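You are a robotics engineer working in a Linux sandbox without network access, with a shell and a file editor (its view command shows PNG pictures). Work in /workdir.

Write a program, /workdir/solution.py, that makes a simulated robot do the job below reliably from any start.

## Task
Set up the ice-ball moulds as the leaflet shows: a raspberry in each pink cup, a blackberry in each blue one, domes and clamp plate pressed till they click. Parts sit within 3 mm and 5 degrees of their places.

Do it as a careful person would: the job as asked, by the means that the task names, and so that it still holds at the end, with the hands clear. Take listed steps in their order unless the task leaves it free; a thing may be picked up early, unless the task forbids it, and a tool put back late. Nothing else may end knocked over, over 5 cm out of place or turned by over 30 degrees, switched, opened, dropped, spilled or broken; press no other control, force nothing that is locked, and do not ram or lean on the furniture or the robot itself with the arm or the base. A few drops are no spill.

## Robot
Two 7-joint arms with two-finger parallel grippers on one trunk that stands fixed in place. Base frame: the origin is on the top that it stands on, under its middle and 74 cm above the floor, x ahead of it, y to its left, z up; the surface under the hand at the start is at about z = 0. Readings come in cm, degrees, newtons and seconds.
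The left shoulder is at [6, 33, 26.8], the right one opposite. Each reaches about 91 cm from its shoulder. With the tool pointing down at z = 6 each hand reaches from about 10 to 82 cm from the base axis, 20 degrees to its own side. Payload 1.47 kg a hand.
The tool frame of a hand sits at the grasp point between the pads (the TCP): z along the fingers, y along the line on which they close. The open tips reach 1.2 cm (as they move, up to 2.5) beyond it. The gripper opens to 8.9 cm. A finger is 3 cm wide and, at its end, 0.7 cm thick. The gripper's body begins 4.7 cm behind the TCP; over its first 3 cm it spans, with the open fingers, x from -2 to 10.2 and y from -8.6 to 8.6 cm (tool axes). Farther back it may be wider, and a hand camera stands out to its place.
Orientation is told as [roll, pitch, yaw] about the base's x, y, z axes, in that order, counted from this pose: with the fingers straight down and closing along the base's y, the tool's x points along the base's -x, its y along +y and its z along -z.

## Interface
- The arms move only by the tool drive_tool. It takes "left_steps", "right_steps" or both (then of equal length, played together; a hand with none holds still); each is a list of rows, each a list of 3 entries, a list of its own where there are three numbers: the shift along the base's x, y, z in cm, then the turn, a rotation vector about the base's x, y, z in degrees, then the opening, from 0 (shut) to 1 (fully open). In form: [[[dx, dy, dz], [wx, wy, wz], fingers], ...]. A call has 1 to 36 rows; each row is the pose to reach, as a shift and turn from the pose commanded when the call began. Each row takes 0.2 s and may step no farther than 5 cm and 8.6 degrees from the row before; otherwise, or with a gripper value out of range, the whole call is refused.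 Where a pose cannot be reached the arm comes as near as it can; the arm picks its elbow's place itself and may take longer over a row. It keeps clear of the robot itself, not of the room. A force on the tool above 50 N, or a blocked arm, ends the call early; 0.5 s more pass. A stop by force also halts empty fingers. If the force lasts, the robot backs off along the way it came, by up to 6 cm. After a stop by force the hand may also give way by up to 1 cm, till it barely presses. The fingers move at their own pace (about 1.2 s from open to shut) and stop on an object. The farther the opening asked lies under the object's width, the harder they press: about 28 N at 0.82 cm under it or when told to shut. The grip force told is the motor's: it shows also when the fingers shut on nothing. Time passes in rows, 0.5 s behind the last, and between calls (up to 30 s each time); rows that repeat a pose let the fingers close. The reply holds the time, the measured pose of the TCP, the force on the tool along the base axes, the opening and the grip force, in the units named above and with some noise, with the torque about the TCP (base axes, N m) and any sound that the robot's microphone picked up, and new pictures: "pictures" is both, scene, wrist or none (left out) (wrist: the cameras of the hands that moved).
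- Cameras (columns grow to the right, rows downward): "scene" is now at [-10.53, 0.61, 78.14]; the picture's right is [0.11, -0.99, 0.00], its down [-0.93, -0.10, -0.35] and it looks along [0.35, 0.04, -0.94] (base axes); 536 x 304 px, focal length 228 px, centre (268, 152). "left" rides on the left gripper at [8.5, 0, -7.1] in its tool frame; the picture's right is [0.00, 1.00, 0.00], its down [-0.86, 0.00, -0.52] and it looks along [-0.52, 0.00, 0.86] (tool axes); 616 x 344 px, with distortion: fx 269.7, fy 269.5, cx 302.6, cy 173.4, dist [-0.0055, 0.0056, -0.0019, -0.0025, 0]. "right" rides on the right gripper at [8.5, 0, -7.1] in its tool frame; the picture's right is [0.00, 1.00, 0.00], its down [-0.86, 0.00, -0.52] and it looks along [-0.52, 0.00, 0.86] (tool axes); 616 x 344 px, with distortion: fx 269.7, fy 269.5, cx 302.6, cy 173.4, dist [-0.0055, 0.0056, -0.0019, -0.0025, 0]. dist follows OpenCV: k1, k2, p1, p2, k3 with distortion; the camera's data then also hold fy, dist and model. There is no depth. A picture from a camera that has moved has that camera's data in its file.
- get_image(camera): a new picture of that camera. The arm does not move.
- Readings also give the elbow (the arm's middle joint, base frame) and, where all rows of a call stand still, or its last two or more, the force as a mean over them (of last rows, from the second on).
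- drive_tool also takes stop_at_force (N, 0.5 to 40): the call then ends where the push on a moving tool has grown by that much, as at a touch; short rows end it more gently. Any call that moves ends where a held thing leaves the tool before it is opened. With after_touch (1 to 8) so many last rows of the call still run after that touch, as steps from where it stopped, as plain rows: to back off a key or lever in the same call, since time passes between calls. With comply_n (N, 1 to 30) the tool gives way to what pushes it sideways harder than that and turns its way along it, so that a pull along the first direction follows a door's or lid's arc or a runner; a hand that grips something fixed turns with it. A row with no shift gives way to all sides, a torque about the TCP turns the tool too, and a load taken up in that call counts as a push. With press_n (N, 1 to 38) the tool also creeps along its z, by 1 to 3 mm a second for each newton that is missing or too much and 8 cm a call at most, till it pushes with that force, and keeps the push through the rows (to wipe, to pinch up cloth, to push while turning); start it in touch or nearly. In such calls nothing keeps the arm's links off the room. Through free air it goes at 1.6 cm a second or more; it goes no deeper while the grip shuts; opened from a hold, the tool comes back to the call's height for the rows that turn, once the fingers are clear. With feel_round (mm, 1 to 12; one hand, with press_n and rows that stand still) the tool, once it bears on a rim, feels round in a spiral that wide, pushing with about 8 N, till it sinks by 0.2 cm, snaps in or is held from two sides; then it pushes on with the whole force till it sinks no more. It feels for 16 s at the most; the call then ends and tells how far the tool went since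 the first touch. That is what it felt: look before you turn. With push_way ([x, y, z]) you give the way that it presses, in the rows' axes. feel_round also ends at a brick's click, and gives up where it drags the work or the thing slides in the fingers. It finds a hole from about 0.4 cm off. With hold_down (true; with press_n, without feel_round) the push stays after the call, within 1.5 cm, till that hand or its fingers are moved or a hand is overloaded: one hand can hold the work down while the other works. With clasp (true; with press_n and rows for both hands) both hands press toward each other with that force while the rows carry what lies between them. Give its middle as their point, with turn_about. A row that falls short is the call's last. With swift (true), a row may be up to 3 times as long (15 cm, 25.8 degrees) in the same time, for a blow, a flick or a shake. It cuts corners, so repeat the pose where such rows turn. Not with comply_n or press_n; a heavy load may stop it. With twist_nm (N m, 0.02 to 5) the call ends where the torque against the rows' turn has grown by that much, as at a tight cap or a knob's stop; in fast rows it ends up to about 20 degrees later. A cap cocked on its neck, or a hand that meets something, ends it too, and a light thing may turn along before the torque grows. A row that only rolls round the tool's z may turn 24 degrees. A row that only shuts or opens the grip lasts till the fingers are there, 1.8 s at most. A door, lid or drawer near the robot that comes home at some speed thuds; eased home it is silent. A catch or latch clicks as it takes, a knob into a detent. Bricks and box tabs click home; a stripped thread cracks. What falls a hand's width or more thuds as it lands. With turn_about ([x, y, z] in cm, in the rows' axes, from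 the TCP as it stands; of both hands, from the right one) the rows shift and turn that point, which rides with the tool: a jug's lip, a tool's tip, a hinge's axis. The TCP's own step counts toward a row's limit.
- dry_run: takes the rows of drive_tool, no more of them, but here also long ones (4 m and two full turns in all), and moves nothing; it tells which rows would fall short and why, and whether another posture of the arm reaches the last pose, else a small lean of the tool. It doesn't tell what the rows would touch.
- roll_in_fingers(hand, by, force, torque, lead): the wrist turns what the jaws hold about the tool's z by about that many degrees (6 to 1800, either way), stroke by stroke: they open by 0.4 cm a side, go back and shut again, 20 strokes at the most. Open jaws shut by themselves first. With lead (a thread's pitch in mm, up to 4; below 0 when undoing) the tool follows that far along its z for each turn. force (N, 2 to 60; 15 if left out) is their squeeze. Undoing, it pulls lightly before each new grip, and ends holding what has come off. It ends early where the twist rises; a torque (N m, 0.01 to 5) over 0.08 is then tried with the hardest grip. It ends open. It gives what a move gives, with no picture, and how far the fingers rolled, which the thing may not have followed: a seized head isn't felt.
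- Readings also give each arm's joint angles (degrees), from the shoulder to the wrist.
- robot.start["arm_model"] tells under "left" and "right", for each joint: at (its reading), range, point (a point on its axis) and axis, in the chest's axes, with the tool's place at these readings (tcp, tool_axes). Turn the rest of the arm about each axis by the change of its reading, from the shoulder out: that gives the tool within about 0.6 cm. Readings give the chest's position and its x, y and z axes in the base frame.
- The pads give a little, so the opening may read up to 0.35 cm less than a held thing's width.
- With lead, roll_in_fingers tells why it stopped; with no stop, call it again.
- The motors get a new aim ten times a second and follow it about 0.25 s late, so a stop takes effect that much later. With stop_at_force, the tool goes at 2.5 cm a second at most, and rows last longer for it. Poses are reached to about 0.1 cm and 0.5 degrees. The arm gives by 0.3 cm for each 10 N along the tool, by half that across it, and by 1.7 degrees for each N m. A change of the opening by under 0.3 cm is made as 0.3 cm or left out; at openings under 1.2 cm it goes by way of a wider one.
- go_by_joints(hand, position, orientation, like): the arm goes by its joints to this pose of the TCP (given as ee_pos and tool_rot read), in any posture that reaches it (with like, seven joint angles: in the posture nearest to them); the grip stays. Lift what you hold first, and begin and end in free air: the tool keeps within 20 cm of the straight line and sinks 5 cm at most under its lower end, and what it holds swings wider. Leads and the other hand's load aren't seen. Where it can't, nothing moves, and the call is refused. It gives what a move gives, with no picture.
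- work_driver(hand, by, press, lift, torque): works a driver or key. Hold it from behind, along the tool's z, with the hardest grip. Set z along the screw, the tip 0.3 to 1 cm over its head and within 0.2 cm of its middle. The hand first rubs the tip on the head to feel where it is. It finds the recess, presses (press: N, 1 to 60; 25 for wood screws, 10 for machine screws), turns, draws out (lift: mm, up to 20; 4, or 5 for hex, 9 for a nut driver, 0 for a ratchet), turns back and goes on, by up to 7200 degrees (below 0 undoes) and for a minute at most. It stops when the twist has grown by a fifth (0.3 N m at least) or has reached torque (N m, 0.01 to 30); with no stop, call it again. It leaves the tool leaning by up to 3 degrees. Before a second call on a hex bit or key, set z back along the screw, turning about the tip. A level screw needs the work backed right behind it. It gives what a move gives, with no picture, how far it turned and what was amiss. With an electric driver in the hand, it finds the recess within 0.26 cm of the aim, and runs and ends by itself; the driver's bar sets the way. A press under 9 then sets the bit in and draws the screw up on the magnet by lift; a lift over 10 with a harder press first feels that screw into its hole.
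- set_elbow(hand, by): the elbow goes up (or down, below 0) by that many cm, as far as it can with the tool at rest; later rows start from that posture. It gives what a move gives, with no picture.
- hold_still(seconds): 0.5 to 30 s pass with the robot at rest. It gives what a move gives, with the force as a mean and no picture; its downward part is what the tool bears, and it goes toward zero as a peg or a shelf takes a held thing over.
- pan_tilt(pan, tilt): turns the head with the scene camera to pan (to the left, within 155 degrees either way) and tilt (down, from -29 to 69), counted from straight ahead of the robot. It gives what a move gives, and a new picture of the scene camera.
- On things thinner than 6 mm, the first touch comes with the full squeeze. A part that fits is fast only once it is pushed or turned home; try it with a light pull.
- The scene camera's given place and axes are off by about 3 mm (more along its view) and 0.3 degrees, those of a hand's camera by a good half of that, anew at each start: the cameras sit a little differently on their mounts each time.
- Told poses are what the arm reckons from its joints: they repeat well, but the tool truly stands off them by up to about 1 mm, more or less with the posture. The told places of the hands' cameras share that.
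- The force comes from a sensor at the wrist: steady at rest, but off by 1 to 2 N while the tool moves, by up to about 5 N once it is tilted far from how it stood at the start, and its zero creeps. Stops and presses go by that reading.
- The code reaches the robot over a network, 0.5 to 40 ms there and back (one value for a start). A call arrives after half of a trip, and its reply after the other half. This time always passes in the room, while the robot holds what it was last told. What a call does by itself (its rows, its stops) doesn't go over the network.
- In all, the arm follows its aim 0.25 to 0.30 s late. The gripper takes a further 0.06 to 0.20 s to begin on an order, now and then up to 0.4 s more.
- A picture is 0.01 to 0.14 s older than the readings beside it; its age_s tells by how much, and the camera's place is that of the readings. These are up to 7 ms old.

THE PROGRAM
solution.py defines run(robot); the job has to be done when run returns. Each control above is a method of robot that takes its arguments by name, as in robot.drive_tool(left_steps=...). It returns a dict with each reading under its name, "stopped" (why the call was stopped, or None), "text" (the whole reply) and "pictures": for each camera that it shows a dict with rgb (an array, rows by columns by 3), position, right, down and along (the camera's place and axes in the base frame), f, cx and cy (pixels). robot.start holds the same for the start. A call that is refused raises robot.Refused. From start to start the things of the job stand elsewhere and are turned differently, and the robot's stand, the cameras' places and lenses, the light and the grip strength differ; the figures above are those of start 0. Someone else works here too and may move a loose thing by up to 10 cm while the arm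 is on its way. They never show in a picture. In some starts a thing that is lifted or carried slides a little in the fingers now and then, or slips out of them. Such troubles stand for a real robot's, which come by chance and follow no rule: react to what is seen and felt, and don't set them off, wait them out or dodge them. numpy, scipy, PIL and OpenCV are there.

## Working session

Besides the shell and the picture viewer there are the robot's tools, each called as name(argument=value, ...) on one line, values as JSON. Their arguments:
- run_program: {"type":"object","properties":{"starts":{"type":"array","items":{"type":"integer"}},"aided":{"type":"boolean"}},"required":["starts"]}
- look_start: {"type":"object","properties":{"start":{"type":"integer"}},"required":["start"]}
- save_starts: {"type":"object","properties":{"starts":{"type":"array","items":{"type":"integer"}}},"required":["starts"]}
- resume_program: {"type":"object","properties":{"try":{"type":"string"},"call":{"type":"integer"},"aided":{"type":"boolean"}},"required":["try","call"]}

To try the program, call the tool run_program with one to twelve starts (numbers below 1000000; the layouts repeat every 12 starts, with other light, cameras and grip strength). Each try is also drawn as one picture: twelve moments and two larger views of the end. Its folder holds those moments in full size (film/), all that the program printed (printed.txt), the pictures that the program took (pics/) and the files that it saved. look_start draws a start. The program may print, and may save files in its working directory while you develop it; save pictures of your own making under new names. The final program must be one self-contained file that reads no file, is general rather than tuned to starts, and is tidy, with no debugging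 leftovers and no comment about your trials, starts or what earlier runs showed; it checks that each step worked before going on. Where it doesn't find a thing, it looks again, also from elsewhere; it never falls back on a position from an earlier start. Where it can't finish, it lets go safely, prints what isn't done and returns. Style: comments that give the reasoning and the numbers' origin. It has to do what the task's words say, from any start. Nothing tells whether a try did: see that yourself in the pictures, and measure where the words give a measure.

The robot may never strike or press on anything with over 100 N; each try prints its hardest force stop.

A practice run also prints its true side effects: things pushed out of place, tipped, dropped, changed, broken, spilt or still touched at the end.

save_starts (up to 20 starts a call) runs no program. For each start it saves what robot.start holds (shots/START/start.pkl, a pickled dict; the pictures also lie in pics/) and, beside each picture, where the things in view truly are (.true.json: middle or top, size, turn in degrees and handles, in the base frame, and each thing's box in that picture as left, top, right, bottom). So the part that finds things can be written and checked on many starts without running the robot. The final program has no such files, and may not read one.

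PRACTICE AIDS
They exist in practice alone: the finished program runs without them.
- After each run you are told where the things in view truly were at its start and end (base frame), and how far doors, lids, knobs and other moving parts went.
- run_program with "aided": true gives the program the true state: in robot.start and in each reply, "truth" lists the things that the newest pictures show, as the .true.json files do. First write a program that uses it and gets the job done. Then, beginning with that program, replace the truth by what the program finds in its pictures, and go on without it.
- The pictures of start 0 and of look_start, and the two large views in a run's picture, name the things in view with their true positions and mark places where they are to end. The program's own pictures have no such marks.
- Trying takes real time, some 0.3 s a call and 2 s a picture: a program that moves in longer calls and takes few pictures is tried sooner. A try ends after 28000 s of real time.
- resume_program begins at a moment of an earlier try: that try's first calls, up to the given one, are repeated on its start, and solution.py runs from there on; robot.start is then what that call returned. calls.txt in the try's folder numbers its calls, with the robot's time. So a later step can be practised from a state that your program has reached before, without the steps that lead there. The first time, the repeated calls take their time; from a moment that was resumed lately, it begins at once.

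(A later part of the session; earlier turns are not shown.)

```bash
cd /workdir && ls && ls src dev runs | head -100 && wc -l src/*.py dev/*.py
```

```text
dev
pics
runs
shots
solution.py
src
start0
view
dev:
ba.py
build.py
c1.py
dump.py
e1.py
e2.py
e3.py
e4.py
e5.py
fake.py
inh.py
k1.py
k2.py
kin0.py
l1.py
logs.py
m1.py
m2.py
m3.py
m4.py
m5.py
m6.py
m7.py
mont.py
p1.py
r1.py
t1.py
t2.py
t3.py
t4.py
t5.py
t6.py
t7.py
tail.py
v1.py
vis0.py
x_berry.py
x_joint.py
xlib.py

runs:
002_start9
003_start2
004_start2
005_start2
006_start2
007_start2
009_start2
010_start2
010_start4
010_start5
011_start2
012_start2
013_start2
014_start2
015_start2
016_start2
017_start2
018_start2
019_start2
020_start2
021_start0
021_start1
021_start10
021_start11
021_start3
021_start5
021_start6
021_start7
021_start8
021_start9
022_start8
023_start8

src:
a_head.py
b_parts.py
c_arm.py
d_see.py
e_body.py
f_map.py
g_job.py
    76 src/a_head.py
   138 src/b_parts.py
   251 src/c_arm.py
   442 src/d_see.py
    90 src/e_body.py
    98 src/f_map.py
   589 src/g_job.py
    68 dev/ba.py
    11 dev/build.py
    28 dev/c1.py
    12 dev/dump.py
    33 dev/e1.py
    42 dev/e2.py
    36 dev/e3.py
    42 dev/e4.py
    31 dev/e5.py
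    29 dev/fake.py
    17 dev/inh.py
    15 dev/k1.py
    14 dev/k2.py
    28 dev/kin0.py
    26 dev/l1.py
    26 dev/logs.py
    22 dev/m1.py
    21 dev/m2.py
    10 dev/m3.py
    17 dev/m4.py
    32 dev/m5.py
    14 dev/m6.py
    10 dev/m7.py
    21 dev/mont.py
    17 dev/p1.py
    22 dev/r1.py
    11 dev/t1.py
    29 dev/t2.py
    10 dev/t3.py
    23 dev/t4.py
    10 dev/t5.py
     8 dev/t6.py
    22 dev/t7.py
    59 dev/tail.py
    35 dev/v1.py
    53 dev/vis0.py
    22 dev/x_berry.py
    23 dev/x_joint.py
    33 dev/xlib.py
  2666 total
```

```bash
cd /workdir && cat src/a_head.py src/b_parts.py src/c_arm.py
```

```text
"""Sets up the ice-ball moulds in the leaflet's order: cups, berries, domes, clamp plate.

The head and hand cameras first map the table.  Each part is then looked at from close by, picked
up, measured in the fingers, set down by sight and touch, and checked.  Long moves are planned in
joint space, since the robot itself does not keep clear of the room.

Lengths are in cm, angles in degrees, forces in N; places are in the base frame.
"""
from dataclasses import dataclass, field

import cv2
import numpy as np
from scipy.ndimage import map_coordinates, maximum_filter
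from scipy.optimize import least_squares
from scipy.spatial.transform import Rotation

HANDS = ('left', 'right')
UP = np.array([0.0, 0.0, 1.0])
FINGERS_DOWN = np.diag([-1.0, 1.0, -1.0])   # tool axes at roll = pitch = yaw = 0
FULL_WIDTH = 8.88                           # the gripper's width at opening 1


class Trouble(Exception):
    """A step did not go as planned; the text says what was seen or felt."""


def rz(angle):
    """Rotation matrices about z, for one angle or an array of them."""
    c, s = np.cos(np.radians(angle)), np.sin(np.radians(angle))
    o = np.zeros_like(c)
    return np.stack([c, -s, o, s, c, o, o, o, o + 1], -1).reshape(np.shape(c) + (3, 3))


def ry(angle):
    """Rotation matrices about y, for one angle or an array of them."""
    c, s = np.cos(np.radians(angle)), np.sin(np.radians(angle))
    o = np.zeros_like(c)
    return np.stack([c, o, s, o, o + 1, o, -s, o, c], -1).reshape(np.shape(c) + (3, 3))


def turned(vector):
    """The rotation matrix of a rotation vector in degrees."""
    return Rotation.from_rotvec(vector, degrees=True).as_matrix()


def tool_axes(yaw, tilt):
    """Tool axes with a level closing line; a positive tilt raises the camera's side."""
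    return rz(yaw) @ ry(tilt) @ FINGERS_DOWN


def heading(vector):
    return np.degrees(np.arctan2(vector[..., 1], vector[..., 0]))


def wrapped(angle, period=360):
    return (angle + period / 2) % period - period / 2


def length(vector):
    return np.linalg.norm(vector, axis=-1)


def ramp(value, zero, one):
    """0 at `zero`, 1 at `one`, linear between and level outside: a soft threshold."""
    return np.clip((value - zero) / (one - zero), 0, 1)


def lattice(*ranges):
    """All combinations of the given values, one in each row."""
    return np.stack(np.meshgrid(*ranges, indexing='ij'), -1).reshape(-1, len(ranges))


def circle(radius, z, count=48):
    return rz(np.arange(count) * 360 / count) @ np.array([radius, 0, z])


# ---------------------------------------------------------------------------------------------
# The parts.  Sizes were measured in close-up pictures and by touch.  A part's own frame has its
# origin in the middle of its underside.

@dataclass(frozen=True)
class Shape:
    drums: tuple          # (x, y, radius, bottom, top) of drums that together hold the part
    solids: tuple = ()    # drums that lie inside it and so hide what is behind them
    rings: tuple = ()     # (x, y, radius, z) of round edges that show in pictures
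    walls: tuple = ()     # (radius, bottom, top) of round walls, whose outline shows
    slab: tuple = ()      # (half side, corner radius, top) of a square base
    spot: tuple = ()      # seen from above: (height, radius inside it, ring of radii outside it)
    tips: float = 0       # height of the lowest point of the fingers as they hold it
    width: float = 0      # what the gripper then reads
    gape: float = 0       # the opening with which the fingers come down round it


WELLS = 4.3 * np.array([(1, 1), (-1, 1), (-1, -1), (1, -1)])   # also the plate's holes
WELL_FLOOR = 0.4     # the heights at which the parts end: a cup in its well,
BERRY_SEAT = 1.1     # a berry in the cup's bowl,
DOME_SEAT = 3.3      # a dome that has clicked into its cup,
PLATE_SEAT = 6.0     # and the plate on the shoulder of the post
CUP_RIM = WELL_FLOOR + 3.6
DISH_FLOOR = 0.4

TRAY = Shape(drums=tuple((x, y, 5.1, 0, 1.5) for x, y in WELLS * 1.1)
             + ((0, 0, 1.05, 0, 6.0), (0, 0, 0.7, 0, 7.1)),
             solids=((0, 0, 1.0, 1.5, 5.95),),
             rings=tuple((x, y, 3.14, 1.52) for x, y in WELLS), slab=(8.79, 3.13, 1.52),
             spot=(1.0, 8.0, 12.0, 14.0))
CUP = Shape(drums=((0, 0, 2.9, 0, 3.6),), solids=((0, 0, 2.85, 0, 3.55),),
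            rings=((0, 0, 2.9, 3.6), (0, 0, 2.65, 3.6), (0, 0, 2.9, 0)), walls=((2.9, 0.3, 3.3),),
            spot=(1.8, 2.7, 3.9, 4.9), tips=1.3, width=5.76, gape=7.5)
BERRY = Shape(drums=((0, 0, 1.15, 0, 2.3),),
              spot=(1.15, 0.9, 1.5, 2.1), tips=0.65, width=2.16, gape=3.7)
DOME = Shape(drums=((0, 0, 2.8, 0.3, 0.95), (0, 0, 2.4, 0, 1.7), (0, 0, 1.9, 0, 2.7),
                    (0, 0, 1.1, 0, 4.6)),
             solids=((0, 0, 2.45, 0, 0.7), (0, 0, 1.8, 0, 2.6), (0, 0, 1.0, 0, 4.3)),
             rings=((0, 0, 2.82, 0.85), (0, 0, 2.48, 0.95), (0, 0, 1.05, 4.5)),
             walls=((1.1, 3.0, 4.3),),
             spot=(1.1, 2.5, 3.6, 4.6), tips=2.85, width=2.17, gape=4.4)
PLATE = Shape(drums=tuple((x, y, 3.4, 0, 0.4) for x, y in WELLS * 0.85) + ((0, 0, 1.4, 0, 3.4),),
              solids=((0, 0, 1.3, 0.4, 3.3),),
              rings=tuple((x, y, 1.28, 0.4) for x, y in WELLS), slab=(6.28, 2.05, 0.4),
              spot=(0.4, 6.0, 8.5, 10.0), tips=0.75, width=2.79, gape=5.0)

SHAPES = {'tray': TRAY, 'pink cup': CUP, 'blue cup': CUP, 'raspberry': BERRY,
          'blackberry': BERRY, 'dome': DOME, 'clamp plate': PLATE}
COUNTS = {'tray': 1, 'pink cup': 2, 'blue cup': 2, 'raspberry': 2, 'blackberry': 2, 'dome': 4,
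          'clamp plate': 1}


def drum_hull(drum):
    x, y, radius, bottom, top = drum
    return np.vstack([circle(radius, bottom, 16), circle(radius, top, 16)]) + (x, y, 0)


@dataclass(eq=False)
class Thing:
    """A part and its pose."""
    kind: str
    place: np.ndarray
    axes: np.ndarray = field(default_factory=lambda: np.eye(3))
    score: float = 1.0   # how clearly it showed, 0 to 1
    doubt: float = 0.1   # how far off its place may be

    @property
    def shape(self):
        return SHAPES[self.kind]

    @property
    def yaw(self):
        return heading(self.axes[:, 0])

    def moved(self, place, axes=None):
        return Thing(self.kind, place, self.axes if axes is None else axes, self.score, self.doubt)

    def drums(self, which):
        drums = np.array(getattr(self.shape, which), float).reshape(-1, 5)
        drums[:, :2] = drums[:, :2] @ self.axes[:2, :2].T + self.place[:2]
        drums[:, 3:] += self.place[2]
        return list(drums)

    def hulls(self):
        """Corner points of the convex pieces that make up the part."""
        shape = self.shape
        if shape is BERRY:
            pieces = [np.vstack([circle(1.12 * np.cos(a), 1.15 + 1.15 * np.sin(a), 12)
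                                 for a in np.radians([-90, -55, -20, 20, 55, 90])])]
        else:
            pieces = [drum_hull(drum) for drum in shape.drums[4 * bool(shape.slab):]]
        if shape.slab:
            half, corner, top = shape.slab
            pieces.append(np.vstack([drum_hull((x, y, corner, 0, top))
                                     for x, y in np.sign(WELLS) * (half - corner)]))
        return [piece @ self.axes.T + self.place for piece in pieces]

    def outline(self, eye):
        """Points on the edges that the eye may see, and the edges' directions there."""
        shape, eye = self.shape, (eye - self.place) @ self.axes
        points, along = [], []
        for x, y, radius, z in shape.rings:
            ring = circle(radius, 0, int(16 + 12 * radius))
            points.append(ring + (x, y, z))
            along.append(np.cross(UP, ring) / radius)
        for radius, bottom, top in shape.walls:
            aside = np.degrees(np.arccos(min(1, radius / length(eye[:2]))))
            for spoke in rz(heading(eye) + np.array([-aside, aside]))[..., 0]:
                points.append(radius * spoke + np.outer(np.arange(bottom, top, 0.3), UP))
                along.append(np.tile(UP, (len(points[-1]), 1)))
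        if shape is BERRY:
            frame = np.linalg.svd((eye - 1.15 * UP)[None])[2][[1, 2, 0]]
            points.append(circle(1.08, 0.08, 36) @ frame + 1.15 * UP)
            along.append(np.cross(UP, circle(1, 0, 36)) @ frame)
        if shape.slab:
            half, corner, top = shape.slab
            steps = np.arange(corner - half, half - corner, 0.4)
            arc = circle(1, 0, 40)[1:10]
            side = np.vstack([np.c_[0 * steps + half, steps, 0 * steps],
                              corner * arc + (half - corner, half - corner, 0)])
            outward = np.vstack([np.tile((1, 0, 0), (len(steps), 1)), arc])
            for quarter in rz(np.arange(4) * 90.0):
                edge, normal = side @ quarter.T, outward @ quarter.T
                # The foot of a side shows only where that side faces the eye.
                facing = ((eye - edge) * normal).sum(-1) > 0.15 * length(eye - edge)
                points += [edge + top * UP, edge[facing]]
                along += [np.cross(UP, normal), np.cross(UP, normal[facing])]
        return np.vstack(points) @ self.axes.T + self.place, np.vstack(along) @ self.axes.T


def drums_of(things, which='drums'):
    return [drum for thing in things for drum in thing.drums(which)]


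def hulls_of(things):
    return [hull for thing in things for hull in thing.hulls()]


# ---------------------------------------------------------------------------------------------
# The arms.  For clearance, all that moves is a set of balls (x, y, z, radius) and all that stands
# is a set of upright drums (x, y, radius, bottom, top).  Sizes were measured in pictures.

# Shoulder to elbow, elbow to wrist and wrist to TCP with all joints at zero (from arm_model).
UPPER_ARM = np.array([5.25, 0, 29.3])
FOREARM = np.array([-7.75, 0, 34.25])
WRIST = np.array([-7.6, 0, 24.7])

# The right arm's links, each in the frame after its joint; the left arm is the mirror image.
LINK_BALLS = [
    [(0, 0, z, 5.0) for z in (-22, -18, -13.5, -9, -4.5, 0)],
    [(0, 7, 0, 5.0), (0, 8, 6, 4.8), (0, 7, 12, 4.8), (0, 4, 15.5, 4.9), (0, 0, 15, 4.8),
     (0, 0, 19, 4.8)],
    [(-5.25, 0, -7, 4.6), (-3, 0, -3, 4.8), (0, 0.5, 0, 5.2)],
    [(0, -7.5, 0, 4.8), (-4, -7.5, 4, 4.8), (-7.75, -6.5, 8, 4.8), (-7.75, -1, 11, 4.6),
     (-7.75, 0, 15, 4.4), (-7.75, 0, 20, 4.2)],
    [(0, 0, -11, 4.2), (0, -4, -8, 3.8), (0, -6, -4, 3.5), (0, -5, 0, 3.8)],
    [(0, 0, 0, 4.2), (-4, 1, -2, 4.2), (-7.6, 0, -3, 4.2), (-7.6, 0, 3, 4.2), (-7.6, 0, 8, 4.0)]]

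# Gripper body, the box on its back, the camera and its strut, in the tool frame.
HAND_BALLS = [(0, -2.8, -7, 2.5), (0, 0, -7, 2.4), (0, 2.8, -7, 2.5), (0, -1.8, -10.5, 3.4),
              (0, 1.8, -10.5, 3.4), (0, 0, -13.5, 3.9), (-3.8, 0, -9.2, 2.3),
              (5.8, 0, -11, 1.8), (9.2, 0, -8.1, 2.2)]

# The head's mast: foot, flat bracket with a disc at its rear, and the pole that leans back.
MAST = ([(0, 0, 5, 0, 7), (0, 0, 3, 7, 10.5), (-8.5, 0, 3.5, 8.5, 10.5)]
        + [(x, 0, 2.9, 8.5, 10.5) for x in (-5.5, -2.8, 2.5, 4.8)]
        + [(-0.25 * (z - 10), 0, 2.7, z - 2, z + 2) for z in range(12, 72, 4)]
        + [(-15, 0, 9, 70, 86)])

# Joints 2 to 6 with the arm drawn in to within 26 cm of its column.
TUCKED = (-50, 0, 115, 0, 120)


def tip_reach(width):
    """How far the finger tips stand beyond the TCP: they swing on links 5.5 cm long."""
    return np.sqrt(5.5 ** 2 - (width / 2 - 0.9) ** 2) - 3.0


def finger_balls(width):
    """A finger is 3 wide, 0.7 thick at the tip and 1.25 behind it; the knuckle bulges out."""
    y, z, knuckle = width / 2, tip_reach(width), 4.3 + 0.33 * width
    one = np.array([(x, y + 0.35, z - 0.35, 0.35) for x in (-1.2, 0, 1.2)]
                   + [(x, y + 0.62, z - back, 0.65) for x in (-0.9, 0.9) for back in (1.7, 3)]
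                   + [(0, y + 1.2, z - 4.6, 1.3), (0, (y + 1.2 + knuckle) / 2, z - 6, 1.4),
                      (0, knuckle, z - 7.4, 1.5)])
    return np.vstack([one, one * [1, -1, 1, 1]])


class Arm:
    """Kinematics of one arm; every method also takes arrays of postures."""

    def __init__(self, start, name):
        model = start['arm_model'][name]
        side = np.sign(model['axis'][0][2])
        self.name = name
        self.shoulder = np.add(model['point'][0], start['chest position'])
        self.sign = np.array([side, 1, side, 1, side, 1, side])
        self.low, self.high = np.array(model['range']).T
        self.links = [np.array(balls, float) * [1, side, 1, 1] for balls in LINK_BALLS]
        # The flange that the arm stands on, and the plugs behind it.
        x, y = self.shoulder[:2]
        self.foot = [(x, y, 6.4, 0, 1.5), (x - 6.5, y, 3, 0, 6)]

    def frames(self, q):
        """Origins and axes after each joint; the last frame is the tool's."""
        q = np.asarray(q, float) * self.sign
        axes = [rz(q[..., 0])]
        for joint in range(1, 7):
            axes.append(axes[-1] @ (ry if joint % 2 else rz)(q[..., joint]))
        axes[6] = axes[6] * [-1, -1, 1]
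        elbow = self.shoulder + axes[2] @ UPPER_ARM
        wrist = elbow + axes[3] @ FOREARM
        shoulder = np.broadcast_to(self.shoulder, elbow.shape)
        return [shoulder, shoulder, elbow, elbow, wrist, wrist, wrist + axes[5] @ WRIST], axes

    def tool(self, q):
        origins, axes = self.frames(q)
        return origins[6], axes[6]

    def centres(self, q, on_tool):
        """Centres of the links' balls, followed by those of the given balls on the tool."""
        origins, axes = self.frames(q)
        return np.concatenate([origin[..., None, :] + balls[:, :3] @ np.swapaxes(frame, -1, -2)
                               for origin, frame, balls
                               in zip(origins, axes, self.links + [on_tool])], -2)

    def balls(self, q, width):
        on_tool = np.vstack([HAND_BALLS, finger_balls(width)])
        return np.c_[self.centres(q, on_tool), np.vstack(self.links + [on_tool])[:, 3]]

    def solve(self, q, place, axes, rounds=8):
        """The postures next to q that reach the poses (damped least squares), and which do."""
        lever = 25.0   # weighs 25 cm like one radian
        for step in range(rounds + 1):
            origins, frames = self.frames(q)
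            twist = np.cross(frames[6], axes, axis=-2).sum(-1) / 2
            error = np.concatenate([(place - origins[6]) / lever, twist], -1)
            if step == rounds:
                aligned = (frames[6] * axes).sum((-1, -2)) > 2.9
                return q, aligned & (length(error) < 0.003)
            spins = [frames[j][..., 1 if j % 2 else 2] * self.sign[j] for j in range(7)]
            columns = np.stack([np.concatenate([np.cross(spin, origins[6] - origin) / lever,
                                                spin], -1)
                                for spin, origin in zip(spins, origins)], -1)
            rows = np.swapaxes(columns, -1, -2)
            change = rows @ np.linalg.solve(columns @ rows + 0.002 * np.eye(6), error[..., None])
            change = np.degrees(change[..., 0])
            change /= np.maximum(1, np.abs(change).max(-1, keepdims=True) / 25)
            q = np.clip(q + change, self.low + 5, self.high - 5)

    def postures(self, places, axes):
        """Several postures for each pose: elbow up or to either side, wrist plain or flipped.

        Returns the postures and, for each, the number of its pose.
        """
        seeds = [(0, 10, 0, 110, 0, 60, 0)]
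        for s in (1, -1):
            seeds += [(35 * s, 20, -40 * s, 110, 15 * s, 60, 0),
                      (70 * s, 45, -80 * s, 120, 50 * s, 70, 0),
                      (25 * s, 50, -30 * s, 155, 130 * s, -40, 0),
                      (0, 40, 0, 160, 160 * s, -25, 0)]
        index = np.repeat(np.arange(len(places)), len(seeds))
        places, axes = places[index], axes[index]
        q = np.tile(np.array(seeds, float), (len(index) // len(seeds), 1))
        q[:, 0] += heading(places - 20 * axes[..., 2] - self.shoulder)
        q *= self.sign
        roll = heading((axes[:, None, :, 0] @ self.tool(q)[1])[:, 0])
        q[:, 6] = roll * self.sign[6]
        q, reached = self.solve(q, places, axes, 20)
        return q[reached], index[reached]

    def strain(self, q):
        """A cost that is least for the upright elbow and mid-range joints, which the arm keeps."""
        spare = np.minimum(q - self.low, self.high - q)
        return (np.abs(q[..., 2]) / 60 + np.abs(q[..., 4]) / 60 + (q[..., 6] / 130) ** 2
                + 3 * (ramp(spare, 30, 5) ** 2).sum(-1))


def drum_gaps(points, drums):
    """Distance from each point to the nearest drum; below zero inside one."""
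    drums = np.asarray(drums, np.float32)
    x, y, z = (points[..., k, None] for k in range(3))
    out = np.hypot(x - drums[:, 0], y - drums[:, 1]) - drums[:, 2]
    over = np.maximum(z - drums[:, 4], drums[:, 3] - z)
    return (np.hypot(np.maximum(out, 0), np.maximum(over, 0))
            + np.minimum(np.maximum(out, over), 0)).min(-1)


def ball_gaps(points, centres, radii):
    """Distances from each point to each ball."""
    square = ((points ** 2).sum(-1)[..., :, None] + (centres ** 2).sum(-1)[..., None, :]
              - 2 * points @ np.swapaxes(centres, -1, -2))
    return np.sqrt(np.maximum(square, 0)) - radii


def travel(a, b):
    """How far apart two postures are; the joints near the hand count for less."""
    return length((a - b) * np.array([1, 1, 0.8, 0.8, 0.5, 0.5, 0.35]))


class Space:
    """The free room of one arm, with a given opening and load, while the other stands still."""

    ROBOT_MARGIN = 0.8   # extra room towards the robot's own parts, which it will not come near

    def __init__(self, arm, other_balls, room, drums, width, load, floor, shunned):
        """Hand and load stay above `floor`; the load also keeps out of the `shunned` drums."""
        self.arm, self.room, self.drums, self.shunned = arm, room, drums, shunned
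        self.other = other_balls.astype(np.float32)
        groups = arm.links + [np.array(HAND_BALLS), finger_balls(width),
                              np.reshape(load, (-1, 4))]
        self.on_tool = np.vstack(groups[6:])
        group = np.repeat(np.arange(9), [len(balls) for balls in groups])
        self.radii = np.vstack(groups)[:, 3].astype(np.float32)
        # The links' places are known to a centimetre or so, the fingers' to a millimetre.
        margin = np.array([0] + [1.2] * 5 + [0.6, 0.2, 0.2])[group]
        self.floor = np.array([1.4] * 6 + [max(floor, 1.4), floor, floor])[group]
        self.loaded = group == 8
        # The column only spins.  Balls can meet when three joints or more lie between them.
        self.moving, self.inner = group > 0, group < 4
        self.apart = np.where(np.minimum(group, 6)[:, None] - group[self.inner] >= 3, 0, 99)
        self.padded = self.radii + margin

    def slack(self, q):
        """The least clearance beyond the margins, for each posture."""
        points = self.arm.centres(q, self.on_tool).astype(np.float32)
        own = ball_gaps(points, points[..., self.inner, :], self.radii[self.inner]) + self.apart
        other = ball_gaps(points, self.other[:, :3], self.other[:, 3])
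        robot = np.minimum(np.minimum(own.min(-1), other.min(-1)), drum_gaps(points, MAST))
        gaps = np.minimum.reduce([robot - self.ROBOT_MARGIN, points[..., 2] - self.floor,
                                  drum_gaps(points, self.drums), self.room.gaps(points)])
        if len(self.shunned):
            gaps[..., self.loaded] = np.minimum(
                gaps[..., self.loaded], drum_gaps(points[..., self.loaded, :], self.shunned))
        return (gaps - self.padded)[..., self.moving].min(-1)

    def route(self, start, goal, random, refused):
        """Postures to pass on straight joint lines, or None.

        A tree of free lines grows from either end until the two meet; then corners are cut.
        """
        ends = np.array([start, goal])
        at_ends = self.slack(ends)

        def advance(a, b):
            """How far the line from a to b is free, as a share of it."""
            if any(travel(a, p) + travel(b, q) < 12 or travel(a, q) + travel(b, p) < 12
                   for p, q in refused):
                return 0
            line = np.linspace(a, b, int(travel(a, b) / 1.5) + 3)
            # 0.7 cm more than the margins is asked for, except close to a tight start or goal.
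            asked = (at_ends - 0.15 + 0.04 * travel(line[:, None], ends)).min(-1)
            free = self.slack(line) >= np.minimum(asked, 0.7)
            return 1 if free.all() else 0.7 * free.argmin() / len(line)

        def grow(tree, aim):
            """Adds the branch that gets as far as it can toward the aim; returns if it got there."""
            branch = min(tree, key=lambda branch: travel(branch[-1], aim))
            share = advance(branch[-1], aim)
            if share == 1 or share * travel(branch[-1], aim) > 5:
                tree.append(branch + [branch[-1] + share * (aim - branch[-1])])
            return share == 1

        if advance(start, goal) == 1:
            return [goal]
        trees = [[start]], [[goal]]
        for count in range(500):
            # Aims lie ever wider about the direct line, with the upper arm drawn back, which
            # lifts the hand.  Some are tucked in: so the arm can swing past anything.
            spread = min(3 + count / 4, 45)
            aim = start + np.clip(random.uniform(-0.3, 1.3), 0, 1) * (goal - start)
            aim += random.normal(0, spread, 7)
            aim[1] -= random.uniform(0, 2 * spread)
            if count > 40 and random.random() < 0.3:
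                aim[1:6] = TUCKED
            aim = np.clip(aim, self.arm.low + 8, self.arm.high - 8)
            one, other = trees[::1 if count % 2 else -1]
            size = len(one)
            grow(one, aim)
            if len(one) > size and grow(other, one[-1][-1]):
                ahead, path = trees[0][-1] + trees[1][-1][-2::-1], [start]
                while len(ahead) > 1:
                    ahead = ahead[next(k for k in range(len(ahead) - 1, 0, -1)
                                       if k == 1 or advance(ahead[0], ahead[k]) == 1):]
                    path.append(ahead[0])
                return path[1:]
        return None
```

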